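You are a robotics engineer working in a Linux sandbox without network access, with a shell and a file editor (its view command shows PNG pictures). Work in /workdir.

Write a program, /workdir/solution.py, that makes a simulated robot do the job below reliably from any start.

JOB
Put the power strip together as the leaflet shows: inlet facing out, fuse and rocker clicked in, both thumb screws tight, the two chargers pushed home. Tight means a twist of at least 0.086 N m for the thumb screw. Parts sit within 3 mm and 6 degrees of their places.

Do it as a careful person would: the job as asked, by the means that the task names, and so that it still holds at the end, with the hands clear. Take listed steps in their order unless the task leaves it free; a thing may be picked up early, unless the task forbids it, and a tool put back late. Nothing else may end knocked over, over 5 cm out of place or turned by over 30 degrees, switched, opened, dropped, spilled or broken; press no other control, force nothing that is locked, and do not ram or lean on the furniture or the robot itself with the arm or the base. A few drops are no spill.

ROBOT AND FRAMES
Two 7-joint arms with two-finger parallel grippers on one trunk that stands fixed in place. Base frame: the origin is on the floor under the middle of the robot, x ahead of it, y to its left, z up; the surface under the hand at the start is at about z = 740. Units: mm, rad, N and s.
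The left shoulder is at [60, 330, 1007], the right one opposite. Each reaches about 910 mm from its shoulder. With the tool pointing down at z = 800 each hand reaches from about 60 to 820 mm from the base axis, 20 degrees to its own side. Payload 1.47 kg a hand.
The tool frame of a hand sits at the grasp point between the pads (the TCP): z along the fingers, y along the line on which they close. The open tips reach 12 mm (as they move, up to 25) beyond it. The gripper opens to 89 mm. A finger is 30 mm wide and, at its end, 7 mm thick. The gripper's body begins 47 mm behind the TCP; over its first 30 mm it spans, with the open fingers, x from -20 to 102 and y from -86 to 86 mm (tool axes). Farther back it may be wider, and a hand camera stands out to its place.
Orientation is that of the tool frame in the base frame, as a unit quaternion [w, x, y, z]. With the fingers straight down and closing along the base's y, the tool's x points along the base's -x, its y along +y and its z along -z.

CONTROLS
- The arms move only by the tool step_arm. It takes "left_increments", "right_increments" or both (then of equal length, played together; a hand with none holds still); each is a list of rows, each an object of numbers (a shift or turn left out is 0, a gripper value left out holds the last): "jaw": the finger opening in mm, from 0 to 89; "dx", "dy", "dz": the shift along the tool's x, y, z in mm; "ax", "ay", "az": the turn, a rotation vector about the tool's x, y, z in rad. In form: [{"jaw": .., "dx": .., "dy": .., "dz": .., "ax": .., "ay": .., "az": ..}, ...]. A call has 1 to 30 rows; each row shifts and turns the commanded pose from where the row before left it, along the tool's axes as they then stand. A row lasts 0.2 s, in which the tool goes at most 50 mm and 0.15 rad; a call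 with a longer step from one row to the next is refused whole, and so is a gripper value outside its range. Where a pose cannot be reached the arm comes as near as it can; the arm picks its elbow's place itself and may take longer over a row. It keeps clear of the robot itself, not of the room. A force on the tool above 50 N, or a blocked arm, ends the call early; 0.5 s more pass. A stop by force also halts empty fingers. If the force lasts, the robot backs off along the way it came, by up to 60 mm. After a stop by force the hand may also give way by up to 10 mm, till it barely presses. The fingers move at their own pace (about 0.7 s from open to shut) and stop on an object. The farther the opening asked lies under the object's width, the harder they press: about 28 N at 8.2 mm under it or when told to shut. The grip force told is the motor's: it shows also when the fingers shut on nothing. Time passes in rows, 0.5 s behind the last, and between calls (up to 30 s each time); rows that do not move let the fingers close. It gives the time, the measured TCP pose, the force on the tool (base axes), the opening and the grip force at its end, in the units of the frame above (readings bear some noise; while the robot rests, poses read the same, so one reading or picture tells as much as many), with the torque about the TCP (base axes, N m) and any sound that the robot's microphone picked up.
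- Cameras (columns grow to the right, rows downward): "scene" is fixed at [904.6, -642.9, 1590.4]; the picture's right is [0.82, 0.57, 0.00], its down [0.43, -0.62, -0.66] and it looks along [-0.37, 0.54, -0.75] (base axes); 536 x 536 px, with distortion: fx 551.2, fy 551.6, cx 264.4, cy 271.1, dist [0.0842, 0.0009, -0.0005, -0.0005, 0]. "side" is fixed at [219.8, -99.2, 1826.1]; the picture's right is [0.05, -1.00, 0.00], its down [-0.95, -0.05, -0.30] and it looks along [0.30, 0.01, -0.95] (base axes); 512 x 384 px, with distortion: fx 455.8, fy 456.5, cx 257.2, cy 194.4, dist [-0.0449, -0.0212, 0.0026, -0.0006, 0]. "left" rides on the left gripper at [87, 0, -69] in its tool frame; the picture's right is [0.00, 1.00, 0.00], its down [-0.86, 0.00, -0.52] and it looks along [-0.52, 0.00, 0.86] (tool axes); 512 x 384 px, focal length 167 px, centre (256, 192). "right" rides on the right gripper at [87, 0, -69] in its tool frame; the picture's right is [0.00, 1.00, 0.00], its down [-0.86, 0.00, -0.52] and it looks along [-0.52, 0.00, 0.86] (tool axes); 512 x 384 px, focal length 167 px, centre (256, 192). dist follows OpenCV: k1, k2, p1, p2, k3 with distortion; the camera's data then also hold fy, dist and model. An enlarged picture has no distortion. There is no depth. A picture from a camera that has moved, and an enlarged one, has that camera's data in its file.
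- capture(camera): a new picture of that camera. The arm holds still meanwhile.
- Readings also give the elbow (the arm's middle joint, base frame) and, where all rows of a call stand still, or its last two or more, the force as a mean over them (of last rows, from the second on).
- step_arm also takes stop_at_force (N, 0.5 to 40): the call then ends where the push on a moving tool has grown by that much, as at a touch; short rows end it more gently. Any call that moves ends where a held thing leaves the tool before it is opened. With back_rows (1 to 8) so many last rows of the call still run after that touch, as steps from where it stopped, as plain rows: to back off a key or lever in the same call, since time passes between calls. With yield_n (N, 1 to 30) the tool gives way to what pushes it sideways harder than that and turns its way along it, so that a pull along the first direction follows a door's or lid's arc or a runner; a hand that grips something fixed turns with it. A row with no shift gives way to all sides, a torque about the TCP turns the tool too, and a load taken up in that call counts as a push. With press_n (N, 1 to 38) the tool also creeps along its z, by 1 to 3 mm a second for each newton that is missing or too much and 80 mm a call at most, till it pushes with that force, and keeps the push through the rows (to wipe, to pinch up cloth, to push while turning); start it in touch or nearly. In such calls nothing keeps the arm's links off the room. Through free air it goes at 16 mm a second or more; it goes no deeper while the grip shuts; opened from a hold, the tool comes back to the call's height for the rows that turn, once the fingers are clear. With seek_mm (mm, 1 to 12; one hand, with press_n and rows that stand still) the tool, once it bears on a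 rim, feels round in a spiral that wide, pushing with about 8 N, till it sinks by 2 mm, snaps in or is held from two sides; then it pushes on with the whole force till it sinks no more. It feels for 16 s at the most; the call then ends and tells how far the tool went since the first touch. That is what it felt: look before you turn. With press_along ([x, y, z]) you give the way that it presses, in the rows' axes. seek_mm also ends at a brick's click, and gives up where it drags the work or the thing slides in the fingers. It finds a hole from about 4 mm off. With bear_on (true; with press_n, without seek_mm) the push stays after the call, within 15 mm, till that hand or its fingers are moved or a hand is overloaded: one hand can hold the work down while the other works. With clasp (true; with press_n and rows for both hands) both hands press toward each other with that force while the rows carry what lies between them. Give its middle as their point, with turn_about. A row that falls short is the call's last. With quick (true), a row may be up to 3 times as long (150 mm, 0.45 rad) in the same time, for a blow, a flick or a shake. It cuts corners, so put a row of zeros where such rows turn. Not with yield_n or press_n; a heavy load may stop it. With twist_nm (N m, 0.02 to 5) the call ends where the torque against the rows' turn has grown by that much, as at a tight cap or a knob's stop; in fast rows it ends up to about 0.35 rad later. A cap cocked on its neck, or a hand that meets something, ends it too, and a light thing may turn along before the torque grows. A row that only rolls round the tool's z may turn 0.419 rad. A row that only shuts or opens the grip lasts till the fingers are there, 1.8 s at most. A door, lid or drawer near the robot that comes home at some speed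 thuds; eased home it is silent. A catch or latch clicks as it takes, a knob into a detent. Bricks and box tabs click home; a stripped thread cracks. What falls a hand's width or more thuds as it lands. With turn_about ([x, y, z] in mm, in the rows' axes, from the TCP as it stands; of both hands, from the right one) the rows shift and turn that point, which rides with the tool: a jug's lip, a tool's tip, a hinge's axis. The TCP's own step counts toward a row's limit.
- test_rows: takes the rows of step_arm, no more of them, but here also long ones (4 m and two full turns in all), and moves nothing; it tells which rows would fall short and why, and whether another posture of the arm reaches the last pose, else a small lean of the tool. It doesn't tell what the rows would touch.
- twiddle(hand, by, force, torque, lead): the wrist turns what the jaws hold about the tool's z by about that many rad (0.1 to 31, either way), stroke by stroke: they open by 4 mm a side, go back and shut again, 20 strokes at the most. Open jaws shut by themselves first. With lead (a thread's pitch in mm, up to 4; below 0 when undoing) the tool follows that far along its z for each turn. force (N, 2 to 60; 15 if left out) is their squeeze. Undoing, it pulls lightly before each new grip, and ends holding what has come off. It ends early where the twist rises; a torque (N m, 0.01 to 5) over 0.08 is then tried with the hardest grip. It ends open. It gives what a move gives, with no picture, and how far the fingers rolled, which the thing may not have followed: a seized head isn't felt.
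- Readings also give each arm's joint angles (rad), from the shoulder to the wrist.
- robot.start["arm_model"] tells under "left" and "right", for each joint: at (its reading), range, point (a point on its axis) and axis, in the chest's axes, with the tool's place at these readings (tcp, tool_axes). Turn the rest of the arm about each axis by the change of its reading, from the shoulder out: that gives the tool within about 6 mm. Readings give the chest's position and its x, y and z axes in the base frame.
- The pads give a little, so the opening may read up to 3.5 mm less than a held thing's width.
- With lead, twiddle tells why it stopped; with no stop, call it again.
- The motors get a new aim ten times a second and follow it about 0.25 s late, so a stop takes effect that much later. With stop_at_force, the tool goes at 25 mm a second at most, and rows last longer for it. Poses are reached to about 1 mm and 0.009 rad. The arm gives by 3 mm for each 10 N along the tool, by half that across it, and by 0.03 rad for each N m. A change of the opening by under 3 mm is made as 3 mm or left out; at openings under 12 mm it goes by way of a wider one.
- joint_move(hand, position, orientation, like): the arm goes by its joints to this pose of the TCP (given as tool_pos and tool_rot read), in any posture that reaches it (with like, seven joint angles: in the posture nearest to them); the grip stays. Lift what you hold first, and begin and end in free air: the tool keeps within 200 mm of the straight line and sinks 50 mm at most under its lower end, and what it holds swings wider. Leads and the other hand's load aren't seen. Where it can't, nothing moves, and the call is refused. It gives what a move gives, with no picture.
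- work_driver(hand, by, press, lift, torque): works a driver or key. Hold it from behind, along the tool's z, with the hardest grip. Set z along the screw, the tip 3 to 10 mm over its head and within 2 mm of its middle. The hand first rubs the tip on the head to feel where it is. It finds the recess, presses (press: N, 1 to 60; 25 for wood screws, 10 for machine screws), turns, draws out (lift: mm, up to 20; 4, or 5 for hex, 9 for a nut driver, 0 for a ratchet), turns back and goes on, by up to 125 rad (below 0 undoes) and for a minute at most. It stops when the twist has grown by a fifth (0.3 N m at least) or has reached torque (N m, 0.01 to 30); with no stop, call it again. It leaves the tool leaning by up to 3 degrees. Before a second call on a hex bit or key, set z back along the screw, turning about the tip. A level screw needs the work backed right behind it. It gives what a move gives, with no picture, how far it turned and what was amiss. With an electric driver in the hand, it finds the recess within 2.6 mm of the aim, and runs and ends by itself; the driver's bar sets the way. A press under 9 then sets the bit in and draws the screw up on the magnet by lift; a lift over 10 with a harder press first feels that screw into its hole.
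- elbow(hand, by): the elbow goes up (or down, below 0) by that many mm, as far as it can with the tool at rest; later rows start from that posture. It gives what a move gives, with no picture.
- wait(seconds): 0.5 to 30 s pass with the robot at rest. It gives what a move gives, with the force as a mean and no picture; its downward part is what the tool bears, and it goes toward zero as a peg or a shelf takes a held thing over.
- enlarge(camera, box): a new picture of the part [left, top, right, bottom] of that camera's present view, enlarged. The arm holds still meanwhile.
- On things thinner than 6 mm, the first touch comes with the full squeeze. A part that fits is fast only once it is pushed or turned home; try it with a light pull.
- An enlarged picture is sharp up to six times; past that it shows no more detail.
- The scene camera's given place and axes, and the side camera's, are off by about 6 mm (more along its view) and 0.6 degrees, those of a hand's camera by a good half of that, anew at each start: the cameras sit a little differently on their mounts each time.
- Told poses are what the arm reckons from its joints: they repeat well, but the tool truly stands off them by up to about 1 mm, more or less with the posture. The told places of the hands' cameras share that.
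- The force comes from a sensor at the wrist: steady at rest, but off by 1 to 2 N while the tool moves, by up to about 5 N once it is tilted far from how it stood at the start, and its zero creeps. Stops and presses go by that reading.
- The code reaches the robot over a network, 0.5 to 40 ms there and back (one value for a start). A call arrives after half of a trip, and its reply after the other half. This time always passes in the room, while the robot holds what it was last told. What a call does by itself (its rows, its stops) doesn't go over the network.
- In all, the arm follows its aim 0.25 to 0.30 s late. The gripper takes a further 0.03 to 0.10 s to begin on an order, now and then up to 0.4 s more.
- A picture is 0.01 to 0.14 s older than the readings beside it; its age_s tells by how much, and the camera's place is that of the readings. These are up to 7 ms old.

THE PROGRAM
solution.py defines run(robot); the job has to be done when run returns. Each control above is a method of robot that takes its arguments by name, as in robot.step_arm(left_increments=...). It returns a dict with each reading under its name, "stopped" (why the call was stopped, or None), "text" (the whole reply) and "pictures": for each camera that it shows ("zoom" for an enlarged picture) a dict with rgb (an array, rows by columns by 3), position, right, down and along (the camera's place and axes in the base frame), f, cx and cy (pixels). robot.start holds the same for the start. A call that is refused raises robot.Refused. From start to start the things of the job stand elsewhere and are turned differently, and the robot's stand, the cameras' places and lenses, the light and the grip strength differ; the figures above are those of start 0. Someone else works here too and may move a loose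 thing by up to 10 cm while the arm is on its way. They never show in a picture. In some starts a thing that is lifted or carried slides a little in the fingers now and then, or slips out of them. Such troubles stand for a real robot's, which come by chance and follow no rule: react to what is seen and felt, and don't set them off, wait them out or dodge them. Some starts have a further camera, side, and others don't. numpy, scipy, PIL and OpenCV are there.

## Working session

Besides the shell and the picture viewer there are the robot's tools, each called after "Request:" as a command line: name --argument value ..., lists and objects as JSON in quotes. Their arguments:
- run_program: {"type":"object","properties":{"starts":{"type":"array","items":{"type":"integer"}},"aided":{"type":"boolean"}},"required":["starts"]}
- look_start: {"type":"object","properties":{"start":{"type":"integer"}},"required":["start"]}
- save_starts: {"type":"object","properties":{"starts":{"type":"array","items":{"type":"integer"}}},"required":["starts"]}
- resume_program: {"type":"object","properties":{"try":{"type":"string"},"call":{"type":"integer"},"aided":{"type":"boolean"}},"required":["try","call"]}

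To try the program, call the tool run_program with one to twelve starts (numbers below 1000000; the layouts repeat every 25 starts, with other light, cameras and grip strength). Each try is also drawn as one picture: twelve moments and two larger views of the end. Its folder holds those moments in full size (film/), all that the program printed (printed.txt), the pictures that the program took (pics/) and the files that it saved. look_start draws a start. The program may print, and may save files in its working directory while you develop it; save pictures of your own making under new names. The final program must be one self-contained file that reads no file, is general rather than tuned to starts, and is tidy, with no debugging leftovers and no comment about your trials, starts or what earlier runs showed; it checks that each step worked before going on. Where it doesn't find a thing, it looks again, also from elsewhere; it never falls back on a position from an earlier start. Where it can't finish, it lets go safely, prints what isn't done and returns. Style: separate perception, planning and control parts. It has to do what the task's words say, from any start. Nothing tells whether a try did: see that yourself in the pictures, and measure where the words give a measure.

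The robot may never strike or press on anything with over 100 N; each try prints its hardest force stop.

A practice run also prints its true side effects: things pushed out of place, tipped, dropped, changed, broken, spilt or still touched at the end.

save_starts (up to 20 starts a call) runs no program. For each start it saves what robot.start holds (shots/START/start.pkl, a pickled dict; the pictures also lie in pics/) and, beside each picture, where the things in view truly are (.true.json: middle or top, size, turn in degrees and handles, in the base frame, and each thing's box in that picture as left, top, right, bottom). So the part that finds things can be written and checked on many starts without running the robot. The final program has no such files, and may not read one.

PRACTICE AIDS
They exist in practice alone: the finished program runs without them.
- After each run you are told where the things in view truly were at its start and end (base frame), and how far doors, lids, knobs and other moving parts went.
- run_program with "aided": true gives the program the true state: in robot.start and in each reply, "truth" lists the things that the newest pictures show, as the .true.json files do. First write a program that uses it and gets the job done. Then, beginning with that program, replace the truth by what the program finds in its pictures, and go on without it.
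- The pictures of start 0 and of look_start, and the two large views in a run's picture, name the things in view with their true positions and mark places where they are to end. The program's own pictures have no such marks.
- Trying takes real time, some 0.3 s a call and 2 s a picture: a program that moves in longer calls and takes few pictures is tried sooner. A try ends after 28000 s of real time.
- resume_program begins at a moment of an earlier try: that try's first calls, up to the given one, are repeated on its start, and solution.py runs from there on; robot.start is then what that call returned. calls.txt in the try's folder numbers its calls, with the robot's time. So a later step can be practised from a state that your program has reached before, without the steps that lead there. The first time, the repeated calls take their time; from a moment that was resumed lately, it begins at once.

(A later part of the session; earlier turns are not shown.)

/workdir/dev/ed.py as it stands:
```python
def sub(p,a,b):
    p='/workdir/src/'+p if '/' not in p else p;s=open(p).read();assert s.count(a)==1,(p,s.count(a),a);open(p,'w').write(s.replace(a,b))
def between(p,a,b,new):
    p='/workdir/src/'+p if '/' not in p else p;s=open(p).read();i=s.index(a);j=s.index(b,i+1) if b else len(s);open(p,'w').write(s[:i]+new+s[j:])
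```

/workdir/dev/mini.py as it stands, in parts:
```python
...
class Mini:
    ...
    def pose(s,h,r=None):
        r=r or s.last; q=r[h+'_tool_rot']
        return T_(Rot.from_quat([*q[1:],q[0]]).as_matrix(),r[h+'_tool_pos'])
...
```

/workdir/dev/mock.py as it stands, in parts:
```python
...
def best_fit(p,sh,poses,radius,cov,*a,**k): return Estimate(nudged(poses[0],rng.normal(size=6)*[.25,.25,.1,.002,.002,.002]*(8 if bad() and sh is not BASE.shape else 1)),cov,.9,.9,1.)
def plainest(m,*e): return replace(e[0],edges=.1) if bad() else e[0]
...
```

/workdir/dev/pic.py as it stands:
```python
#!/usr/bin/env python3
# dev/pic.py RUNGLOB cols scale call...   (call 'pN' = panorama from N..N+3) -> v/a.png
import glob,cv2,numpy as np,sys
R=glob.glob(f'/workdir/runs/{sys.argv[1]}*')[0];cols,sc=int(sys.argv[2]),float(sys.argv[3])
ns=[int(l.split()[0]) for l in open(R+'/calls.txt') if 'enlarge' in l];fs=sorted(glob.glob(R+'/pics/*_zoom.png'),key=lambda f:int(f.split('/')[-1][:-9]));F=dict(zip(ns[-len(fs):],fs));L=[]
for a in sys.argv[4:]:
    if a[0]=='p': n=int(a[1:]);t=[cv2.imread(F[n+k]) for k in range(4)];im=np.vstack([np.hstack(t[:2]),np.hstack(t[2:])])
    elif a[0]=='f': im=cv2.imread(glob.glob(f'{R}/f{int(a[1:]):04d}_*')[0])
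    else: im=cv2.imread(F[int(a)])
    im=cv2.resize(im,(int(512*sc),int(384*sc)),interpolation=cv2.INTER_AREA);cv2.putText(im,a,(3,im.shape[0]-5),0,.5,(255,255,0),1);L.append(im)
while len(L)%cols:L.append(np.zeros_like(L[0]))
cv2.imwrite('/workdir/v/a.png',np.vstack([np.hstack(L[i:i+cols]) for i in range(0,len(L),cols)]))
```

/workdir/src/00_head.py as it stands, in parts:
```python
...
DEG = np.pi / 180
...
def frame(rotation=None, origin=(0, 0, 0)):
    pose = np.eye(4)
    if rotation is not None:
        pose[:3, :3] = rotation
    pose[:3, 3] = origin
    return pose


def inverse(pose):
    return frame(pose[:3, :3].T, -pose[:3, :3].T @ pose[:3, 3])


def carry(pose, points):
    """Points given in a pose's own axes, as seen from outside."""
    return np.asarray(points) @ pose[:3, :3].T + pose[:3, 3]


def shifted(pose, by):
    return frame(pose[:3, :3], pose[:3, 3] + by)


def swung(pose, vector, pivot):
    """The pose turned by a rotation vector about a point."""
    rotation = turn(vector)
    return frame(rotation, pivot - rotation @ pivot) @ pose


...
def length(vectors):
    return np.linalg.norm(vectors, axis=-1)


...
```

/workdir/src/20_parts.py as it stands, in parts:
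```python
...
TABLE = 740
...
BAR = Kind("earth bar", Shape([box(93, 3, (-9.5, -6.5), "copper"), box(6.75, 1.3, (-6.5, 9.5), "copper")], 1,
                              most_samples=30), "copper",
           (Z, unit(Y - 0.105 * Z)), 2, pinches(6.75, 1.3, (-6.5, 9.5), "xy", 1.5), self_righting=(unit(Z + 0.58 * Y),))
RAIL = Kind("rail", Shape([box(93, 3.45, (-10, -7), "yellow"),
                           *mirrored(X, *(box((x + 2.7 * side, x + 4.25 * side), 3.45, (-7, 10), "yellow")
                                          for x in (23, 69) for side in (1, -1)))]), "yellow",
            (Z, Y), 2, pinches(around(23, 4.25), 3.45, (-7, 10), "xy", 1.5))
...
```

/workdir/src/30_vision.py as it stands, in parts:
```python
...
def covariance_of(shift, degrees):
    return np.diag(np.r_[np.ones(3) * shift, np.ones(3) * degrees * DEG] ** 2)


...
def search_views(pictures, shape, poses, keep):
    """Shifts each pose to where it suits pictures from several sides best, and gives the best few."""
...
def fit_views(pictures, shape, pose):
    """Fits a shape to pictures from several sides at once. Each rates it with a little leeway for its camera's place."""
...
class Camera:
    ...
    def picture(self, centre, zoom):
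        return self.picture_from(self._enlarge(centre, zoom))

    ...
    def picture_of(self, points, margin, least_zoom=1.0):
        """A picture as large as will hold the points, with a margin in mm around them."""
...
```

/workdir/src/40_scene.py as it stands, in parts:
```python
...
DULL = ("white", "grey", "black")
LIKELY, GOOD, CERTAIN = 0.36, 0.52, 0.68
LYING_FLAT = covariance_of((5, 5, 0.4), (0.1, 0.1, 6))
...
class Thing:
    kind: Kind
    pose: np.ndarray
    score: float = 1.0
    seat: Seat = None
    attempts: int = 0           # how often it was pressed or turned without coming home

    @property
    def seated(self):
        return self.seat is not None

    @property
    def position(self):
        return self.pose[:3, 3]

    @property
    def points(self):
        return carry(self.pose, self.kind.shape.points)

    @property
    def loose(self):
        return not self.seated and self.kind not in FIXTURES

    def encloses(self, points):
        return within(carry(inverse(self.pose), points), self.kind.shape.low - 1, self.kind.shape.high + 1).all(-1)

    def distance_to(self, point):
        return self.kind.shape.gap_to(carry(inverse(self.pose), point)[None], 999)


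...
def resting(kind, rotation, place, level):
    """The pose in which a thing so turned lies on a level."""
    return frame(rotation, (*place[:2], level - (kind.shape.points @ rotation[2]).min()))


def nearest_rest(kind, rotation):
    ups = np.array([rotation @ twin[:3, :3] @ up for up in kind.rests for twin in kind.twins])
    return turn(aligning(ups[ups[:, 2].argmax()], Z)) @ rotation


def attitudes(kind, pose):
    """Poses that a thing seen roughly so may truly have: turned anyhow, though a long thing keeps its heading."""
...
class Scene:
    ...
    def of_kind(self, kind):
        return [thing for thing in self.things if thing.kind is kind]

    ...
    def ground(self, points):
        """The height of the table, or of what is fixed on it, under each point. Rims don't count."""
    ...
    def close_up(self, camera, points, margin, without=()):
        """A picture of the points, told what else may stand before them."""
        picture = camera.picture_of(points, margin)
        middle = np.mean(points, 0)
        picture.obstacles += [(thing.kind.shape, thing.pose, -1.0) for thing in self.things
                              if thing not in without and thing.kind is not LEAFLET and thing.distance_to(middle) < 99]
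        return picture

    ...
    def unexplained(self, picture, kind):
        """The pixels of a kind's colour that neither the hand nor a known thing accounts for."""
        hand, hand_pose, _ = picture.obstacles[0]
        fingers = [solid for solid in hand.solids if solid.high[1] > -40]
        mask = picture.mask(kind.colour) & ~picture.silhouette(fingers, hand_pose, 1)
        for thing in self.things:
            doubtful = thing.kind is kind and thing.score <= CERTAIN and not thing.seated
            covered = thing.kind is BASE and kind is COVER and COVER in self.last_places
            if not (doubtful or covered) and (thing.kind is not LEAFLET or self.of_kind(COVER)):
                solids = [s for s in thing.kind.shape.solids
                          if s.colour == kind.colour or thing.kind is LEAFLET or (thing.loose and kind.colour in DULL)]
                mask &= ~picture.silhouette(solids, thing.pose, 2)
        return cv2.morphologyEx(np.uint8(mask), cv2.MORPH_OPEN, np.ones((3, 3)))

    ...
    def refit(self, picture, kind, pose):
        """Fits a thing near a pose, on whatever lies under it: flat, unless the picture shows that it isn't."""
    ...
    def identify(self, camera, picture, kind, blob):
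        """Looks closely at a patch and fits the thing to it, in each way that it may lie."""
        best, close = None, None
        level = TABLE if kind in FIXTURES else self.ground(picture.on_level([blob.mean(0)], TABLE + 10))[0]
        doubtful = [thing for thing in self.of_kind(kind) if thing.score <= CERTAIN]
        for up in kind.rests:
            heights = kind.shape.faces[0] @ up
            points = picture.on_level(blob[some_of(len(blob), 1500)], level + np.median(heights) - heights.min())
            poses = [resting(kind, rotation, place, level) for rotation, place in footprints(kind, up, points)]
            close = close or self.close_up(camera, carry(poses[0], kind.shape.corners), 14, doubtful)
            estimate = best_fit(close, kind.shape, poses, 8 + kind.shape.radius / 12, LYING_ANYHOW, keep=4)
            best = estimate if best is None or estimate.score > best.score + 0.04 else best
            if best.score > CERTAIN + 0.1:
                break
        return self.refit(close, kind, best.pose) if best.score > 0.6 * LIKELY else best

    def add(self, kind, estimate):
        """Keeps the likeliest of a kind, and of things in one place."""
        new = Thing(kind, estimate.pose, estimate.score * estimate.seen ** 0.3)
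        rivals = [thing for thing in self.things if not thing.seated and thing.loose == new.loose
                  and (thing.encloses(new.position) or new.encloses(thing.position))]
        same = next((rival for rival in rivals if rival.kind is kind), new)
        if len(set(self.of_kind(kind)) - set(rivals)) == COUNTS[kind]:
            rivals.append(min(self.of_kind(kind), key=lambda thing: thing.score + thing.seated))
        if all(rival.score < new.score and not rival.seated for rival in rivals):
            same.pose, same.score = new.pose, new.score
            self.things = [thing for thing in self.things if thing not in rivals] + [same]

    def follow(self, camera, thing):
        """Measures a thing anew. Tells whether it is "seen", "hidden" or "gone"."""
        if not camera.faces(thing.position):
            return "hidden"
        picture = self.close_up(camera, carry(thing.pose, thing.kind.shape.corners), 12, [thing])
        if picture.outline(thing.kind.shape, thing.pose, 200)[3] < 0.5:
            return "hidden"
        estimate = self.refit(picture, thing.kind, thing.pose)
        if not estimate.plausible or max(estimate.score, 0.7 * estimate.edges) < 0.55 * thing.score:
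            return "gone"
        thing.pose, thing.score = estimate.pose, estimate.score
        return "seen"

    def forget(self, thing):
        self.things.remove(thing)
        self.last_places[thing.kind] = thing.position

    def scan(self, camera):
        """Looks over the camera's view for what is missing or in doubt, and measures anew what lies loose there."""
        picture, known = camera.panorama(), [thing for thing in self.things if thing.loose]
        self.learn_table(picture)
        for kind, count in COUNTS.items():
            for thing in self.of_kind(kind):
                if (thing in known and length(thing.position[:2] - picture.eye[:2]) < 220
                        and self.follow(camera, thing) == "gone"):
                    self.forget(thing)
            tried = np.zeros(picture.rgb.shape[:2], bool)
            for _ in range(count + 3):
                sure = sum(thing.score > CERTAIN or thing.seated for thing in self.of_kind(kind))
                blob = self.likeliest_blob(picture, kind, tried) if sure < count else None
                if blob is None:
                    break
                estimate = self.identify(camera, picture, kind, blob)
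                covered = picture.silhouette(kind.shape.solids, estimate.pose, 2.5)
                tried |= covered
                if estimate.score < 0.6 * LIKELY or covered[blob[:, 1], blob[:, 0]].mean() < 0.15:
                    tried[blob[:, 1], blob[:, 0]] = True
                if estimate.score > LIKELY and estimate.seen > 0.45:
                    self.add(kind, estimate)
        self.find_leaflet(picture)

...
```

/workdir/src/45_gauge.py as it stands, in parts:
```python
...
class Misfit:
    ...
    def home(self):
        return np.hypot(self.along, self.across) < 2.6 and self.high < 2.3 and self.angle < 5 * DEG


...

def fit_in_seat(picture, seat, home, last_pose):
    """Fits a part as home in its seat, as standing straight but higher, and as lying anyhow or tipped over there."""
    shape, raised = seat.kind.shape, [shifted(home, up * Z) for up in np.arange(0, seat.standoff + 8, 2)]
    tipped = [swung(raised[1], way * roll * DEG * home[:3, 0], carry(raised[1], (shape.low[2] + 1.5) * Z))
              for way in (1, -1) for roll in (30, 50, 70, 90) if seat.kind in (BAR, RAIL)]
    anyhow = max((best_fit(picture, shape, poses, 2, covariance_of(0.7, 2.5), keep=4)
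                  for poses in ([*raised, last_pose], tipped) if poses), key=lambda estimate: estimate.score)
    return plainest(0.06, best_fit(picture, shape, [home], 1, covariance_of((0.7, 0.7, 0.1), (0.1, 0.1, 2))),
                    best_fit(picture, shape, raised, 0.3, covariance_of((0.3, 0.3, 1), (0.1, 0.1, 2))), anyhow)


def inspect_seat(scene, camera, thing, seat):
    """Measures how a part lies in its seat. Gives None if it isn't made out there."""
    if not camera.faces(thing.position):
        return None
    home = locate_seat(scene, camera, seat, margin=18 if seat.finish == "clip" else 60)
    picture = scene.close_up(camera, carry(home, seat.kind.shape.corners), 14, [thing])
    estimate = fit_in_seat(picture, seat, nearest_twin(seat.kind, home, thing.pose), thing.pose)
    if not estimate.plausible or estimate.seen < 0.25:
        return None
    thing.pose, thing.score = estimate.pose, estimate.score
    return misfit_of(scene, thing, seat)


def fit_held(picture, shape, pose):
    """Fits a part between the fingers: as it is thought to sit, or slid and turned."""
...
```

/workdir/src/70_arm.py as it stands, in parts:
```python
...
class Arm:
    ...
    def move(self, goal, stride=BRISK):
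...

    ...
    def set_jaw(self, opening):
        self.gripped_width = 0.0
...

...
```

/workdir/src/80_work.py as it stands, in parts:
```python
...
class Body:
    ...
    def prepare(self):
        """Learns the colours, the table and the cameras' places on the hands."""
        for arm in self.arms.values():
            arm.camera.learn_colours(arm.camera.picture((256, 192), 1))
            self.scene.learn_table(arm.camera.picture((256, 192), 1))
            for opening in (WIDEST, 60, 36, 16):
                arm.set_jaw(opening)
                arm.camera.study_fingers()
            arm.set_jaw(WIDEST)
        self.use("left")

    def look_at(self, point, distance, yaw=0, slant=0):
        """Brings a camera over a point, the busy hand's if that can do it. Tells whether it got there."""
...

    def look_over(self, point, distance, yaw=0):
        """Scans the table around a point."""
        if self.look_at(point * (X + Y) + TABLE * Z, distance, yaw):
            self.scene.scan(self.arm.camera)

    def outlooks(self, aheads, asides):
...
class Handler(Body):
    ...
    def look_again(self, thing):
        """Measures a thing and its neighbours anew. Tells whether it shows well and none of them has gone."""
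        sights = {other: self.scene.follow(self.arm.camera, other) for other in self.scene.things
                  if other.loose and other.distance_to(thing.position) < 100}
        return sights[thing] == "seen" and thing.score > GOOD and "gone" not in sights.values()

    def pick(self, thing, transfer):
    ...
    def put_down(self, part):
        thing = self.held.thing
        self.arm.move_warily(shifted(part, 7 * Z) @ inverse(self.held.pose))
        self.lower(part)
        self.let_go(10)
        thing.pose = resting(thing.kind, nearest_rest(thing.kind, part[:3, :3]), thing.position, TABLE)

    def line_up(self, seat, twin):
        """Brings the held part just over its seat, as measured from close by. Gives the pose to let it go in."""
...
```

```bash
cd /workdir && export OMP_NUM_THREADS=1 && cat > /tmp/e.py <<'E'
exec(open('/workdir/dev/ed.py').read())
between('45_gauge.py','def fit_in_seat','def inspect_seat','''def fit_in_seat(picture, seat, home, last_pose):
    """Fits a part as down in its seat, if maybe tipped over, as standing straight but higher, and as lying anyhow."""
    shape, raised = seat.kind.shape, [shifted(home, up * Z) for up in np.arange(0, seat.standoff + 8, 2)]
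    down = best_fit(picture, shape, [home], 1, covariance_of((0.7, 0.7, 0.1), (0.1, 0.1, 2)))
    if seat.kind in (BAR, RAIL):
        tipped = [swung(raised[1], way * roll * DEG * home[:3, 0], carry(raised[1], (shape.low[2] + 1.5) * Z))
                  for way in (1, -1) for roll in (30, 50, 70, 90)]
        down = plainest(0.03, down, best_fit(picture, shape, tipped, 2, covariance_of(0.7, 2.5), keep=4))
    return plainest(0.06, down, best_fit(picture, shape, raised, 0.3, covariance_of((0.3, 0.3, 1), (0.1, 0.1, 2))),
                    best_fit(picture, shape, [*raised, last_pose], 1.5, covariance_of(0.7, 2.5), keep=4))


''')
sub('40_scene.py','''    attempts: int = 0           # how often it was pressed or turned without coming home
''','''    attempts: int = 0           # how often it was pressed or turned without coming home
    disturbed: bool = False     # whether it may have come to lie anyhow, which one picture can't measure
    studied: bool = False       # whether it has been measured from several sides
''')
sub('40_scene.py','''    def encloses(self, points):''','''    @property
    def sure(self):
        return self.seated or self.score > (GOOD if self.studied else CERTAIN)

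    def encloses(self, points):''')
sub('40_scene.py','doubtful = thing.kind is kind and thing.score <= CERTAIN and not thing.seated','doubtful = thing.kind is kind and not thing.sure')
sub('40_scene.py','if thing.score <= CERTAIN]','if not thing.sure]')
sub('40_scene.py','''            same.pose, same.score = new.pose, new.score
''','''            same.pose, same.score = new.pose, new.score
            same.disturbed, same.studied = same.disturbed or same.studied or kind in self.last_places, False
''')
sub('40_scene.py','''        estimate = self.refit(picture, thing.kind, thing.pose)
        if not estimate''','''        estimate = (best_fit(picture, thing.kind.shape, [thing.pose], 6, LYING_FLAT) if thing.studied
                    else self.refit(picture, thing.kind, thing.pose))
        if not estimate''')
sub('40_scene.py','''    def forget(self, thing):''','''    def study(self, pictures, thing):
        """Measures a thing that may lie anyhow by pictures from several sides. Drops it if they don't bear it out."""
        kind = thing.kind
        starts = [thing.pose, *search_views(pictures, kind.shape, attitudes(kind, thing.pose), 30)]
        best = max((fit_views(pictures, kind.shape, start) for start in starts), key=lambda estimate: estimate.score)
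        flat = resting(kind, nearest_rest(kind, best.pose[:3, :3]), best.pose[:3, 3], TABLE)
        thing.pose = flat if length(carry(flat - best.pose, kind.shape.points)).max() < 3.5 else best.pose
        thing.score, thing.studied = best.score, True
        if not best.plausible:
            self.things.remove(thing)

    def forget(self, thing):''')
sub('40_scene.py','''                sure = sum(thing.score > CERTAIN or thing.seated for thing in self.of_kind(kind))
''','''                sure = sum(thing.sure for thing in self.of_kind(kind))
''')
sub('40_scene.py','''            tried = np.zeros(picture.rgb.shape[:2], bool)
''','''            tried = np.zeros(picture.rgb.shape[:2], bool)
            enough = POSSIBLE if kind in self.last_places and kind.colour not in DULL else LIKELY
''')
sub('40_scene.py','if estimate.score > LIKELY and estimate.seen > 0.45','if estimate.score > enough and estimate.seen > 0.45')
sub('40_scene.py','LIKELY, GOOD, CERTAIN = 0.36, 0.52, 0.68','POSSIBLE, LIKELY, GOOD, CERTAIN = 0.18, 0.36, 0.52, 0.68')
sub('80_work.py','''        """Scans the table around a point."""
        if self.look_at(point * (X + Y) + TABLE * Z, distance, yaw):
            self.scene.scan(self.arm.camera)
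''','''        """Scans the table around a point, and studies what has been disturbed."""
        if self.look_at(point * (X + Y) + TABLE * Z, distance, yaw):
            self.scene.scan(self.arm.camera)
        for thing in [thing for thing in self.scene.things if thing.loose and thing.disturbed]:
            self.study(thing)
''')
sub('80_work.py','''    def look_over(self''','''    def study(self, thing):
        """Goes round a thing to measure it from several sides."""
        corners, thing.disturbed = carry(thing.pose, thing.kind.shape.corners), False
        pictures = [self.scene.close_up(self.arm.camera, corners, 35, [thing]) for yaw in (110, 0, -110)
                    if self.look_at(thing.position, 200, yaw * DEG, 28 * DEG)]
        if len(pictures) > 1:
            self.scene.study(pictures, thing)

    def look_over(self''')
sub('80_work.py','''        return sights[thing] == "seen" and thing.score > GOOD and "gone" not in sights.values()
''','''        thing.disturbed = sights[thing] == "gone" or (thing.score < GOOD and not thing.studied)
        return sights[thing] == "seen" and not thing.disturbed and "gone" not in sights.values()
''')
sub('80_work.py','''        arm.set_jaw(opening)
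        arm.move(frame(tool''','''        thing.disturbed, thing.studied = True, False
        arm.set_jaw(opening)
        arm.move(frame(tool''')
sub('80_work.py','''part[:3, :3]), thing.position, TABLE)
''','''part[:3, :3]), thing.position, TABLE)
        thing.disturbed = False
''')
E
python3 /tmp/e.py; python3 dev/stats.py 019,022,024 held 8 | cut -c1-260; cat dev/mock.py
```

```text
cover 85 e [0.74 0.75 0.8  0.85] c [0.81 0.9  0.95] wrong: 
earth bar 79 e [0.67 0.76 0.83 0.91] c [0.41 0.77 0.91] wrong: 
fuse 70 e [0.5  0.54 0.63 0.72] c [0.72 0.79 0.89] wrong: 
green charger 94 e [0.33 0.57 0.6  0.79] c [0.33 0.59 0.86] wrong: 1440#838:0.51/16 1440#843:0.47/24 1440#846:0.40/13
inlet 67 e [0.78 0.79 0.83 0.91] c [0.5  0.58 0.63] wrong: 
rail 189 e [0.67 0.7  0.74 0.82] c [0.73 0.83 0.95] wrong: 
rocker 89 e [0.79 0.79 0.86 0.91] c [0.59 0.81 1.  ] wrong: 
socket cup 333 e [0.55 0.62 0.65 0.71] c [0.48 0.76 0.91] wrong: 
switch block 69 e [0.78 0.78 0.85 0.9 ] c [0.62 0.7  0.75] wrong: 
thumb screw 202 e [0.67 0.71 0.74 0.81] c [0.36 0.6  0.88] wrong: 
yellow charger 70 e [0.5  0.59 0.67 0.8 ] c [0.49 0.81 0.96] wrong: 1421#609:0.76/12 1447#661:0.31/20
# logic test: fake arm, perception replaced by beliefs, random faults.  mock.py start faultrate [seed]
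import sys;_a=sys.argv[1:];__name__='x';exec(open('/workdir/dev/t_plan.py').read())
ST,RATE=int(_a[0]),float(_a[1]);rng=np.random.default_rng(int(_a[2]) if len(_a)>2 else 0);bad=lambda k=1:rng.random()<RATE*k
class R:
    class Refused(Exception):pass
    def __init__(s):
        s.T={h:frame(FINGERS_DOWN,(400,y,1000)) for h,y in zip(HANDS,(250,-250))};s.q={h:postures(h,s.T[h])[0][postures(h,s.T[h])[1].argmin()] for h in HANDS};s.w=dict(left=88.8,right=88.8);s.start=s.rep();s.n=0
    def rep(s,stopped=None,text=''):
        d=dict(stopped=stopped,text=text)
        for h in HANDS: d.update({h+'_tool_pos':s.T[h][:3,3].tolist(),h+'_tool_rot':np.roll(Rotation.from_matrix(s.T[h][:3,:3]).as_quat(),1).tolist(),h+'_joint angles':s.q[h].tolist(),h+'_contact_force':[0,0,0],h+'_grip_width':s.w[h]})
        return d
    def step_arm(s,**k):
        h='left' if 'left_increments' in k else 'right';rows=k[h+'_increments'];assert 0<len(rows)<=30;json.dumps(k)
        for r in rows:
            v=np.array([r[a] for a in('dx','dy','dz','ax','ay','az')]);assert length(v[:3])<50 and length(v[3:])<.15
            s.T[h]=s.T[h]@frame(turn(v[3:]),v[:3])
            if 'jaw' in r: assert 0<=r['jaw']<=89;s.w[h]=r['jaw'] or (0 if bad() else G.pop('w',0))
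        q=postures(h,s.T[h])[0]
        if len(q): s.q[h]=q[length(q-s.q[h]).argmin()]
        if W.held and bad(.15): s.w[h]=0;return s.rep('left')
        return s.rep('force' if 'stop_at_force' in k and bad() else None,'heard: snap' if k.get('press_n',0)>20 and not bad(8) else '')
    def joint_move(s,hand,position,orientation,like):
        if bad(.3): raise s.Refused('no')
        s.q[hand]=np.array(like);s.T[hand]=arm_at(hand,s.q[hand][None])[0][0];return s.rep()
    def twiddle(s,**k): json.dumps(k);return s.rep('the torque asked for' if rng.random()<.4 else None)
    def enlarge(s,camera,box):
        assert box[0]>=-1e-6 and box[1]>=-1e-6 and box[2]<=512+1e-6 and box[3]<=384+1e-6,box
        C=s.T[camera]@CAMERA_IN_TOOL;z=512/(box[2]-box[0])
        return dict(pictures=dict(zoom=dict(rgb=np.zeros((384,512,3),'u1')+np.uint8(TABLE_RGB),position=C[:3,3],right=C[:3,0],down=C[:3,1],along=C[:3,2],f=167.4*z,cx=(256-box[0])*z,cy=(192-box[1])*z)))
G={}
def fit(p,sh,pose,prior,*a,**k): return Estimate(pose,prior.covariance,.9,.9,1.)
def best_fit(p,sh,poses,radius,cov,*a,**k): return Estimate(nudged(poses[0],rng.normal(size=6)*[.25,.25,.1,.002,.002,.002]*(8 if bad() and sh is not BASE.shape else 1)),cov,.9,.9,1.)
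def plainest(m,*e): return replace(e[0],edges=.1) if bad() else e[0]
Camera.study_fingers=lambda s:None;REF=load(ST)
def lt(s,p): s.table_low,s.table_high=REF.table_low,REF.table_high
Scene.learn_table=lt
def scan(s,cam,*a,**k):
    for t in REF.things:
        if len(s.of_kind(t.kind))<COUNTS.get(t.kind,1) and not bad(3) and all(length(o.position-t.position)>9 for o in s.of_kind(t.kind)): s.things.append(Thing(t.kind,t.pose,t.score))
Scene.scan=scan;_p=Handler.pick
def pick(s,t,tr): G['w']=tr.grip.width;return _p(s,t,tr)
Handler.pick=pick;_i=Body.__init__
def init(s,r):
    global W;W=s;_i(s,r)
Body.__init__=init;msgs=[];_print=print;print=msgs.append
t0=time.time()
try: run(R())
finally: _print(ST,f'{time.time()-t0:.0f}s',len(msgs),sorted({m.split(': ',1)[-1][-28:] for m in msgs[:-1]}),msgs[-1:])
```

```bash
cd /workdir && export OMP_NUM_THREADS=1 && cat > /tmp/e.py <<'E'
exec(open('/workdir/dev/ed.py').read())
between('40_scene.py','    def study(self','    def forget','''    def study(self, pictures, thing):
        """Measures a thing that may lie anyhow by pictures from several sides. Drops it if they don't bear it out."""
        kind, shape = thing.kind, thing.kind.shape
        starts = [thing.pose, *search_views(pictures, shape, attitudes(kind, thing.pose), 30)]
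        best = max((fit_views(pictures, shape, start) for start in starts), key=lambda estimate: estimate.score)
        thing.pose, thing.score, thing.studied = best.pose, best.score, True
        flat = resting(kind, nearest_rest(kind, best.pose[:3, :3]), thing.position, self.ground(thing.points).max())
        if length(carry(flat, shape.points) - thing.points).max() < 3.5:
            thing.pose = flat
        if not best.plausible:
            self.things.remove(thing)

''')
between('45_gauge.py','def fit_held',None,'''def fit_held(picture, shape, pose):
    """Fits a part between the fingers: as it is thought to sit, or slid and turned, a little or a lot."""
    def turned(angles, sag=0):
        return [shifted(swung(pose, way * angle * DEG * axes[:, 1], tips), sag * down)
                for angle in angles for way in (1, -1) if angle or way > 0]

    axes, tips = picture.tool[:3, :3], carry(picture.tool, 18 * Z)
    down, both = axes[2, 1] * axes[:, 1] - Z, np.kron(np.eye(2), axes)
    firm, loose = (both @ covariance_of(*doubts) @ both.T
                   for doubts in (((0.6, 0.5, 0.2), (0.5, 0.15, 0.7)), ((1, 0.5, 1), (1, 2, 0.7))))
    near = turned((0, 2, 5, 10, 16, 24))
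    far = turned((0, 5, 10, 16, 24), 15) + turned(range(32, 90, 8))
    return plainest(0.06, best_fit(picture, shape, [pose], 1.5, firm, axes.T[:2]),
                    *(best_fit(picture, shape, poses, 8, loose, axes.T[::2]) for poses in (near, far)))


def measure_held(camera, held):
    """Measures how a part sits between the fingers. Tells whether it is seen there."""
    shape = held.thing.kind.shape
    picture = camera.picture_of(carry(camera.arm.pose @ held.pose, shape.corners), 8)
    estimate = fit_held(picture, shape, picture.tool @ held.pose)
    seen = estimate.edges > 0.45 and estimate.colour > 0.15
    if seen:
        held.pose = inverse(picture.tool) @ estimate.pose
    return seen
''')
E
python3 /tmp/e.py; (for k in 'yellow charger' 'green charger' 'fuse' 'earth bar' rail; do python3 dev/t_kind.py 019,022,024 "$k" held; done > /tmp/o1 2>&1 & for k in 'socket cup' 'thumb screw' rocker inlet cover 'switch block'; do python3 dev/t_kind.py 022,024 "$k" held; done > /tmp/o2 2>&1; wait); cut -c1-200 /tmp/o1 /tmp/o2 | awk '/bad before/{print;n=0;next} n++<7'
```

```text
1447 688 held was 27.3 2 now 27.3 2 e0.88 c0.82 seen0.77 true tilt 2.0
72 bad before 3 now 1 mean [1.71 1.08 1.31 0.73] edges [0.24 0.67 0.8 ] score [0.16 0.59 0.75] 24s
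1415 821 held was 29.4 2 now 29.4 2 e0.91 c0.58 seen0.61 true tilt 100.0
1432 791 held was 4.5 3 now 4.5 3 e0.75 c0.95 seen0.87 true tilt 100.0
1440 833 held was 6.8 12 now 6.8 12 e0.50 c0.79 seen0.75 true tilt 106.0
1440 838 held was 15.7 9 now 15.7 9 e0.51 c0.75 seen0.77 true tilt 13.0
1440 840 held was 14.9 9 now 9.6 6 e0.45 c0.69 seen0.77 true tilt 10.0
1440 843 held was 24.0 2 now 24.0 2 e0.47 c0.82 seen0.86 true tilt 10.0
1440 846 held was 22.6 0 now 24.9 0 e0.41 c0.81 seen0.92 true tilt 4.0
97 bad before 7 now 7 mean [1.18 0.94 1.18 0.96] edges [0.59 0.61 0.8 ] score [0.29 0.52 0.69] 32s
/workdir/dev/t_kind.py:26: RuntimeWarning: Mean of empty slice.
  E=np.array(E);ok=(E[:,2]<3.5)&(E[:,3]<12);print(len(E),'bad before',((E[:,0]>3.5)|(E[:,1]>12)).sum(),'now',(~ok).sum(),'mean',E[ok,:4].mean(0),'edges',np.percentile(E[ok,4],(0,10,50)),'score',np.per
numpy/_core/_methods.py:136: RuntimeWarning: invalid value encountered in divide
  ret = um.true_divide(
1401 275 held was 0.7 90 now 0.7 90 e0.74 c0.93 seen0.82 true tilt 0.0
1401 277 held was 0.6 90 now 0.6 90 e0.71 c0.78 seen0.82 true tilt 0.0
1401 280 held was 0.6 90 now 0.6 90 e0.71 c0.95 seen0.82 true tilt 0.0
1402 197 held was 1.4 90 now 1.4 90 e0.78 c0.86 seen0.83 true tilt 0.0
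1402 199 held was 1.6 90 now 1.6 90 e0.76 c0.99 seen0.83 true tilt 0.0
    E=np.array(E);ok=(E[:,2]<3.5)&(E[:,3]<12);print(len(E),'bad before',((E[:,0]>3.5)|(E[:,1]>12)).sum(),'now',(~ok).sum(),'mean',E[ok,:4].mean(0),'edges',np.percentile(E[ok,4],(0,10,50)),'score',np.p
                                                                                                                                                           ~~~~~~~~~~~~~^^^^^^^^^^^^^^^^^^^
    return _quantile_unchecked(
        a, q, axis, out, overwrite_input, method, keepdims, weights)
    return _ureduce(a,
                    func=_quantile_ureduce_func,
79 bad before 10 now 4 mean [1.46 1.41 1.01 0.64] edges [0.75 0.82 0.89] score [0.53 0.68 0.78] 20s
189 bad before 0 now 0 mean [0.88 0.55 0.88 0.55] edges [0.67 0.74 0.82] score [0.55 0.66 0.79] 79s
273 bad before 0 now 0 mean [0.82 0.3  0.82 0.3 ] edges [0.55 0.65 0.71] score [0.43 0.56 0.64] 104s
163 bad before 0 now 0 mean [0.85 0.22 0.85 0.22] edges [0.69 0.74 0.82] score [0.44 0.57 0.7 ] 48s
1415 985 held was 0.8 3 now 9.5 37 e0.99 c1.00 seen0.54 true tilt 0.0
1415 1000 held was 2.7 2 now 8.3 36 e0.98 c1.00 seen0.61 true tilt 0.0
1415 1069 held was 0.9 3 now 9.3 39 e0.94 c1.00 seen0.51 true tilt 0.0
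1415 1071 held was 1.0 3 now 8.2 38 e0.99 c1.00 seen0.51 true tilt 3.0
1415 1103 held was 0.8 0 now 8.4 37 e0.97 c1.00 seen0.45 true tilt 3.0
1415 1105 held was 0.9 3 now 9.3 46 e0.98 c1.00 seen0.45 true tilt 3.0
1415 1119 held was 0.5 3 now 8.5 38 e0.97 c1.00 seen0.54 true tilt 0.0
73 bad before 2 now 15 mean [1.23 1.77 1.23 1.77] edges [0.86 0.88 0.91] score [0.65 0.76 0.88] 18s
52 bad before 0 now 0 mean [1.26 0.79 1.26 0.79] edges [0.79 0.85 0.91] score [0.58 0.62 0.67] 17s
1432 536 held was 21.8 2 now 21.8 2 e0.85 c0.96 seen0.50 true tilt 2.0
68 bad before 1 now 1 mean [1.01 0.3  1.01 0.3 ] edges [0.74 0.8  0.85] score [0.69 0.74 0.82] 21s
54 bad before 0 now 0 mean [1.08 0.32 1.08 0.32] edges [0.78 0.85 0.9 ] score [0.57 0.7  0.74] 10s
```

```bash
cd /workdir && export OMP_NUM_THREADS=1 && cat > /tmp/e.py <<'E'
exec(open('/workdir/dev/ed.py').read())
sub('45_gauge.py','''    near = turned((0, 2, 5, 10, 16, 24))
    far = turned((0, 5, 10, 16, 24), 15) + turned(range(32, 90, 8))
    return plainest(0.06, best_fit(picture, shape, [pose], 1.5, firm, axes.T[:2]),
                    *(best_fit(picture, shape, poses, 8, loose, axes.T[::2]) for poses in (near, far)))
''','''    slides = [turned((0, 2, 5, 10, 16, 24))]
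    if shape.radius > 30:
        slides.append(turned((0, 5, 10, 16, 24), 15) + turned(range(32, 90, 8)))
    return plainest(0.06, best_fit(picture, shape, [pose], 1.5, firm, axes.T[:2]),
                    *(best_fit(picture, shape, poses, 8, loose, axes.T[::2]) for poses in slides))
''')
sub('45_gauge.py','or slid and turned, a little or a lot.','or slid and turned, a large part by more.')
E
python3 /tmp/e.py; grep -n -B12 -A32 'fit#536' runs/024*1432/log.txt | cut -c1-190
```

```text
641-  TRUE strip cover [687.  17. 811. -90.   0.]
642-  fit#529 held cover e0.85 c0.95 seen0.50 d [ 0.06 -0.08 -0.05] [ 0.14 -0.02  0.05] at [686.73  17.4  810.59] 0.85/0.86
643-  #530 t617.8 step l n10 j {'stop_at_force': 3.5} [686.8  24.4 817.5] F [-0.1  0.6 -1.2] w 58.1 28.0 
644-  #531 t620.9 step l n13 j {'stop_at_force': 3.5} [686.2  25.1 806.3] F [-0.6  0.7 -0.1] w 58.1 27.6  stopped in row 13 (left hand): force
645-  high 12.63
646-  #532 t622.5 step l n5 j  [686.   25.5 849.2] F [-0.4  1.  -1.6] w 58.1 27.3 
647-  TRUE copper earth bar [685. -18. 762.  90.   0.]
648-  TRUE mains inlet [684. 166. 765. -90.   0.]
649-  TRUE strip cover [686.  20. 832. -91.   2.]
650-  fit#533 held cover e0.86 c0.90 seen0.51 d [ 0.01  0.09 -0.26] [-0.23 -1.78  0.22] at [685.95  20.59 831.85] 0.77/0.86
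651-  #534 t623.6 join l n0 j  [687.3  22.9 848.6] F [-0.3  0.9 -1.6] w 58.1 27.3 dq 0.01
652-  #535 t625.0 step l n4 j {'stop_at_force': 5} [686.8  23.6 827.8] F [-0.5  0.9 -0.9] w 58.1 27.6 
653:  fit#536 held cover e0.85 c0.96 seen0.50 d [ 0.02 -0.06  0.08] [0.03 0.03 0.03] at [686.5   18.08 810.31] 0.85/0.85
654-  #537 t627.5 step l n9 j {'stop_at_force': 3.5} [686.6  26.1 818. ] F [-0.3  0.6 -1.1] w 58.1 27.3 
655-  #538 t630.4 step l n13 j {'stop_at_force': 3.5} [686.3  26.4 808.2] F [-0.7  0.3 -1.3] w 58.1 27.2  stopped in row 12 (left hand): force
656-  high 14.85
657-  #539 t632.0 step l n5 j  [686.7  26.6 850.1] F [-0.2  0.9 -1.4] w 58.1 27.8 
658-  TRUE strip cover [686.  21. 833. -90.   1.]
659-  fit#540 held cover e0.85 c0.97 seen0.51 d [-0.2   0.03  0.27] [ 0.05 -0.31  0.07] at [686.56  21.26 832.23] 0.85/0.86
660-  #541 t633.0 join l n0 j  [687.3  23.  848.5] F [-0.5  0.8 -1.2] w 58.1 26.9 dq 0.01
661-  #542 t634.4 step l n4 j {'stop_at_force': 5} [686.9  22.7 827.8] F [-0.4  0.3 -1.1] w 58.1 27.1 
662-  TRUE strip cover [686.  17. 811. -90.   1.]
663-  fit#543 held cover e0.86 c0.95 seen0.51 d [ 0.01 -0.02  0.04] [-0.08 -0.15 -0.05] at [686.56  17.69 810.06] 0.86/0.86
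664-  #544 t637.1 step l n9 j {'stop_at_force': 3.5} [686.6  26.2 818.4] F [-0.1  0.5 -1.2] w 58.1 27.7 
665-  #545 t640.2 step l n13 j {'stop_at_force': 3.5} [686.3  26.  807.6] F [-0.3  0.8 -1.1] w 58.1 27.1  stopped in row 13 (left hand): force
666-  high 13.94
667-  #546 t641.8 step l n5 j  [686.5  25.6 850.5] F [-0.5  0.7 -1.6] w 58.1 27.0 
668-  TRUE strip cover [686.  20. 833. -90.   1.]
669-  fit#547 held cover e0.84 c0.81 seen0.51 d [-0.09  0.01  0.04] [ 0.09 -0.17  0.01] at [686.47  20.36 832.55] 0.84/0.85
670-  #548 t642.9 join l n0 j  [687.   23.7 848.2] F [-0.2  0.6 -1.3] w 58.1 27.3 dq 0.01
671->> cover: the cover doesn't go into its seat
672-  FORGET cover [687.  18. 830.] assemble
673-  #549 t644.3 step l n4 j  [686.9  23.5 878.5] F [-0.4  0.5 -1.4] w 58.1 27.2 
674-  #550 t650.9 step l n30 j {'stop_at_force': 3.5} [685.6  22.7 808.4] F [-0.3  0.5  1.9] w 58.1 27.8 
675-  #551 t652.3 step l n28 j {'stop_at_force': 3.5} [685.4  22.8 802.1] F [0.1 0.2 1.3] w 58.1 27.3  stopped in row 4 (left hand): force
676-  #552 t653.5 step l n2 j70.1  [685.4  23.  801.9] F [-0.3  0.5  0.1] w 70.3 0.0 
677-  #553 t655.0 step l n5 j  [685.2  23.  847.2] F [ 0.   0.7 -0.3] w 70.3 0.1 
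678-  #554 t656.2 step l n2 j89.0  [685.9  23.5 846.9] F [ 0.1  0.6 -0.2] w 88.5 0.1 
679-  #555 t659.0 join l n0 j  [613.2  24.  987. ] F [-0.1  0.3 -0.6] w 88.5 0.1 dq 0.04
680-  TRUE strip cover [685.  17. 785. -90.   3.]
681-  ident#560 cover e0.91 c0.82 seen1.00 s0.79 [685.  17. 785.] [-0.06  0.    1.  ]
682-== state 10c call 560 cpu 141
683-STEP 10 cover
684- plan cover [684.89  17.1  785.38] 0.0s ('right', 'w', 58.0, 'lean', 18, 15, 'cost', 1.64, True, array([ 0.  ,  0.  , 14.67]))
685-  #561 t663.0 join l n0 j  [ 512.1  343.4 1051. ] F [0.1 0.3 0.1] w 88.5 0.0 dq 0.01
```

```bash
cd /workdir && awk '/^STEP 10/{p=1} /^STEP 11/{p=0} p' runs/024*1432/log.txt | grep -v 'join \|j89\|rescan' | grep 'TRUE\|>>\|high\|misfit\|plan\|stopped\|STEP\|seek' | cut -c1-170 | head -90; grep 'TRUE \(mains\|socket\|switch\)' runs/024*1432/log.txt | tail -22 | cut -c1-70 | paste - -
```

```text
STEP 10 cover
 plan cover [838.99 -49.4  756.73] 3.9s ('right', 'w', 10.0, 'lean', 45, 45, 'cost', 13.26, False, array([-21.78,   7.  ,  31.66]))
  TRUE strip cover [837. -47. 786. -88.   0.]
  TRUE strip cover [ 594. -166.  788.  -59.    0.]
  #475 t528.3 step r n9 j {'stop_at_force': 3.5} [ 583.2 -166.1  793. ] F [-0.5  0.5  2.5] w 7.3 28.0  stopped in row 9 (right hand): force
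 plan cover [ 593.12 -168.45  756.5 ] 0.0s ('left', 'w', 58.0, 'lean', 15, 15, 'cost', 1.37, True, array([-0.  ,  0.  , 14.67]))
  TRUE strip cover [ 593. -166.  756.  -59.    0.]
  TRUE strip cover [ 593. -166.  786.  -59.    0.]
  TRUE strip cover [686.  18. 831. -90.   0.]
  TRUE strip cover [686.  18. 811. -90.   0.]
  #499 t563.7 step l n9 j {'stop_at_force': 3.5} [686.4  22.7 793.4] F [-0.2  1.8 -0.7] w 58.1 28.3  stopped in row 7 (left hand): force
  high 2.92
  #500 t580.8 step l n2 j {'press_n': 8, 'seek_mm': 3, 'press_along': [0.26, -0.0, 0.97]} [683.8  25.3 789.2] F [ 7.4 -3.4  4.3] w 58.1 27.5  the left tool went since the
  high -1.18
  TRUE copper earth bar [684. -18. 762.  90.   0.]
  TRUE brass contact rail [675. -18. 763.  90.   0.]
  TRUE brass contact rail [694. -18. 763. -90.   0.]
  TRUE mains inlet [684. 165. 765. -90.   0.]
  TRUE switch block [684.  97. 772.  90.   0.]
  TRUE socket cup [684. -87. 771. -90.   0.]
  TRUE socket cup [684.  51. 771.  90.   0.]
  TRUE socket cup [684.   5. 771.  90.   0.]
  TRUE socket cup [684. -41. 771.  90.   0.]
  TRUE strip cover [682.  21. 777. -90.   4.]
  TRUE cartridge fuse [685. 125. 766. -90.   4.]
  misfit [-1.86 -5.46  1.85  3.03]
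  misfit [-3.03 -5.27  1.88  4.54]
  misfit [-3.57 -5.15  1.33  4.6 ]
>> cover: the cover doesn't sit as it should
STEP 10 cover
 plan cover [680.67  21.54 776.57] 1.7s ('left', 'w', 58.0, 'lean', 15, 15, 'cost', 2.46, True, array([ 0.  ,  0.  , 18.67]))
  TRUE strip cover [682.  21. 834. -90.   4.]
  TRUE strip cover [686.  17. 831. -90.   1.]
  TRUE strip cover [687.  17. 811. -90.   0.]
  #531 t620.9 step l n13 j {'stop_at_force': 3.5} [686.2  25.1 806.3] F [-0.6  0.7 -0.1] w 58.1 27.6  stopped in row 13 (left hand): force
  high 12.63
  TRUE copper earth bar [685. -18. 762.  90.   0.]
  TRUE mains inlet [684. 166. 765. -90.   0.]
  TRUE strip cover [686.  20. 832. -91.   2.]
  #538 t630.4 step l n13 j {'stop_at_force': 3.5} [686.3  26.4 808.2] F [-0.7  0.3 -1.3] w 58.1 27.2  stopped in row 12 (left hand): force
  high 14.85
  TRUE strip cover [686.  21. 833. -90.   1.]
  TRUE strip cover [686.  17. 811. -90.   1.]
  #545 t640.2 step l n13 j {'stop_at_force': 3.5} [686.3  26.  807.6] F [-0.3  0.8 -1.1] w 58.1 27.1  stopped in row 13 (left hand): force
  high 13.94
  TRUE strip cover [686.  20. 833. -90.   1.]
>> cover: the cover doesn't go into its seat
  #551 t652.3 step l n28 j {'stop_at_force': 3.5} [685.4  22.8 802.1] F [0.1 0.2 1.3] w 58.1 27.3  stopped in row 4 (left hand): force
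  TRUE strip cover [685.  17. 785. -90.   3.]
STEP 10 cover
 plan cover [684.89  17.1  785.38] 0.0s ('right', 'w', 58.0, 'lean', 18, 15, 'cost', 1.64, True, array([ 0.  ,  0.  , 14.67]))
  TRUE strip cover [685.  16. 840. -90.   3.]
  TRUE strip cover [686.  19. 831. -90.   1.]
  TRUE strip cover [686.  19. 811. -90.   1.]
  #579 t691.4 step r n9 j {'stop_at_force': 3.5} [686.7  15.2 793.2] F [-0.6  0.6  0.8] w 58.1 27.8  stopped in row 8 (right hand): force
  high 3.4
  #580 t700.9 step r n2 j {'press_n': 8, 'seek_mm': 3, 'press_along': [0.26, 0.0, 0.96]} [686.7  14.5 790.6] F [-1.4  0.3  1. ] w 58.1 27.9  the right tool went since the
  high 0.8
  TRUE mains inlet [685. 164. 766. -89.   5.]
  TRUE socket cup [685. -88. 771. -90.   0.]
  TRUE socket cup [685.  50. 771.  90.   0.]
  TRUE socket cup [685.   4. 771.  90.   0.]
  TRUE socket cup [685. -42. 771.  90.   0.]
  TRUE strip cover [686.  19. 777. -90.   1.]
  misfit [-0.04  0.14  0.32  0.26]
  TRUE mains inlet [684. 164. 767. -89.   5.]	  TRUE mains inlet [683. 165. 767. -88.   8.]
  TRUE switch block [684.  96. 772.  90.   0.]	  TRUE socket cup [684.  50. 771.  90.   0.]
  TRUE socket cup [684.   4. 771.  90.   0.]	  TRUE socket cup [685.   5. 771.  90.   0.]
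  TRUE socket cup [685. -41. 771.  90.   0.]	  TRUE mains inlet [685. 165. 765. -90.   0.]
  TRUE switch block [685.  96. 772.  90.   0.]	  TRUE socket cup [685. -87. 771. -90.   0.]
  TRUE socket cup [685.  51. 771.  90.   0.]	  TRUE switch block [685.  95. 772.  90.   0.]
  TRUE socket cup [685. -89. 771. -90.   0.]	  TRUE socket cup [685.   3. 771.  90.   0.]
  TRUE socket cup [685. -43. 771.  90.   0.]	  TRUE socket cup [684. -89. 771. -90.   0.]
  TRUE socket cup [684.  49. 771.  90.   0.]	  TRUE socket cup [684. -43. 771.  90.   0.]
  TRUE switch block [685.  97. 772.  90.   0.]	  TRUE socket cup [686.  51. 771.  90.   0.]
  TRUE socket cup [686.   5. 771.  90.   0.]	  TRUE socket cup [684. -88. 771. -90.   0.]
```

```bash
cd /workdir && for r in runs/019* runs/022* runs/024*; do echo -n "${r: -4}: "; awk '/^STEP 9/{h=""} /^STEP 10/{p=1} /^STEP 11/{p=0} / step /{if(!p)h=$4} p&&/^  high/{printf "%s>%s %s  ",h,g,$2} p&&/ step /{g=$4} p&&/misfit/{printf "%s ",$0}' $r/log.txt | tr -s ' ' | cut -c1-200; echo; done | grep -v '^$'; python3 dev/pic.py '024*1432' 3 1 496 498 529 2>&1 | tail -1; ls runs/024*1432 | grep 'f049\|f050'
```

```text
1401: r>r -0.06 misfit [ 0.11 0.05 -0.01 0.06] 
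1402: r>r -0.07 misfit [-0.28 0.29 0.04 0.03] 
1404: r>r 0.29 misfit [-0.44 0.31 0.13 0.09] 
1405: r>r 0.48 misfit [-0.28 -0.02 0.06 0.11] 
1406: 
1409: r>r 0.24 misfit [ 0.94 -0.02 0.03 0.03] 
1412: r>r -0.59 misfit [-0.14 -0.27 0.15 0.1 ] 
1415:  misfit [-0.23 0.09 -0.01 0.48] misfit [-0.31 -0.29 0. 0.57] misfit [-0.45 0.43 0. 0.37] misfit [-0.36 0.77 0. 0.44] misfit [-0.27 0.29 0.03 0.32] misfit [-0.76 0.16 0.01 0.5 ] misfit None misfit [0.0
1417: r>r -0.21 misfit [0.2 0.4 0.08 0.05] 
1421: r>r 0.16 misfit [ 0.28 -0.04 0.06 0.04] 
1424: r>r 1.86 r>r 1.56 misfit [-0.1 -3.13 3.51 0.3 ] misfit [-0.45 -2.45 4.1 4.67] misfit [-0.23 -3.04 3.61 4.66] r>r 4.99 r>r 1.28 misfit [-0.98 0.83 1.68 0.08] 
1431: r>r -0.78 misfit [-0.06 0.39 0.06 0.08] 
1432: r>l 2.92 r>l -1.18 misfit [-1.86 -5.46 1.85 3.03] misfit [-3.03 -5.27 1.88 4.54] misfit [-3.57 -5.15 1.33 4.6 ] r>l 12.63 r>l 14.85 r>l 13.94 r>r 3.4 r>r 0.8 misfit [-0.04 0.14 0.32 0.26] 
1433: r>r 0.56 misfit [0.44 0.55 0.11 0.15] 
1435: r>r 0.1 misfit [-0.15 0.1 0.07 0.21] 
1436: 
1438: r>r -0.09 misfit [-0.05 -0.03 0.03 0.06] 
1439: r>r -0.06 misfit [-0.2 0.9 -0. 0.15] 
1440:  misfit [-0.02 0.2 -0.01 0.36] misfit [ 0.17 0.12 -0.01 0.88] misfit [-0.04 -2.26 0.03 0.71] misfit [-0.25 -1.91 0.03 0.05] misfit [0.09 0.75 0.04 0.51] misfit [0.12 0.11 0.03 0.28] misfit None misfit
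1443: 
1444: r>r -0.46 misfit [-0.19 -0.22 0.07 0.12] 
1445: r>r -0.22 misfit [-0.41 -0.1 0.11 0.06] 
1447: r>r -0.04 misfit [-0.68 0.04 0.11 0.06] 
1448: r>r -0.25 misfit [0.41 0.08 0.08 0.08] 
KeyError: 496
f0490_held.jpg
f0493_held.jpg
f0495_held.jpg
f0504_inspect.jpg
f0506_inspect.jpg
f0508_inspect.jpg
```

```bash
cd /workdir && grep -o 'TRUE [a-z ]*\[' runs/024*1432/log.txt | sort | uniq -c | tr '\n' ' '; echo; awk '/^STEP 9/{p=1} p&&/ locate /{print}' runs/024*1432/log.txt | cut -c1-150 | head -12; awk '/^STEP 10/{p=1} /^STEP 11/{p=0} p' runs/019*1424/log.txt runs/022*1424/log.txt 2>/dev/null| grep 'TRUE\|>>\|high\|plan\|stopped\|STEP\|seek' | cut -c1-200 | head -40
```

```text
     21 TRUE brass contact rail [       9 TRUE cartridge fuse [      10 TRUE copper earth bar [       6 TRUE green charger [      10 TRUE mains inlet [      12 TRUE red rocker [      40 TRUE socket cup [      25 TRUE strip cover [      12 TRUE switch block [      24 TRUE thumb screw [       8 TRUE yellow charger [ 
  fit#452 locate base e0.72 c0.78 seen0.36 d [ 0.45 -0.09  0.12] [-0.01 -0.02 -0.04] at [686.79  18.33 747.12] 
  fit#460 locate base e0.57 c0.56 seen0.61 d [-0.24 -0.24  0.32] [-0.01 -0.02  0.04] at [686.56  18.09 747.32] 
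  fit#614 locate cover e0.91 c0.99 seen0.45 d [-0.49  1.11  1.56] [ 0.24 -0.02 -0.14] at [686.06  19.2  777.06] 
  fit#621 locate cover e0.89 c0.87 seen0.50 d [0.05 0.09 1.48] [ 0.19 -0.05  0.03] at [686.12  19.41 776.98] 
  fit#624 locate cover e0.81 c0.98 seen0.45 d [-0.6  -0.07  1.11] [ 0.22 -0.    0.29] at [685.55  19.43 776.61] 
  fit#651 locate cover e0.90 c0.99 seen0.23 d [-1.14 -0.38  1.62] [ 0.06 -0.02  0.14] at [684.41  19.17 777.12] 
  fit#658 locate cover e0.90 c0.96 seen0.30 d [0.21 0.16 1.75] [ 0.18 -0.02 -0.08] at [684.62  19.35 777.25] 
  fit#663 locate cover e0.62 c0.97 seen0.47 d [-0.94 -1.08  0.82] [0.05 0.01 0.14] at [683.69  18.36 776.32] 
  fit#666 locate cover e0.68 c0.97 seen0.28 d [0.18 3.04 0.6 ] [0.1  0.01 0.  ] at [683.86  21.42 776.1 ] 
  fit#669 locate cover e0.83 c0.96 seen0.32 d [-0.18 -1.25  1.29] [ 0.16 -0.15  0.12] at [683.68  20.22 776.79] 
  fit#712 locate cover e0.76 c0.98 seen0.29 d [2.43 1.84 1.1 ] [ 0.1  -0.09 -0.35] at [686.18  22.14 776.6 ] 
  fit#720 locate cover e0.80 c0.97 seen0.26 d [-1.32 -1.27 -0.2 ] [-0.07  0.01  0.16] at [684.9   20.92 775.3 ] 
```

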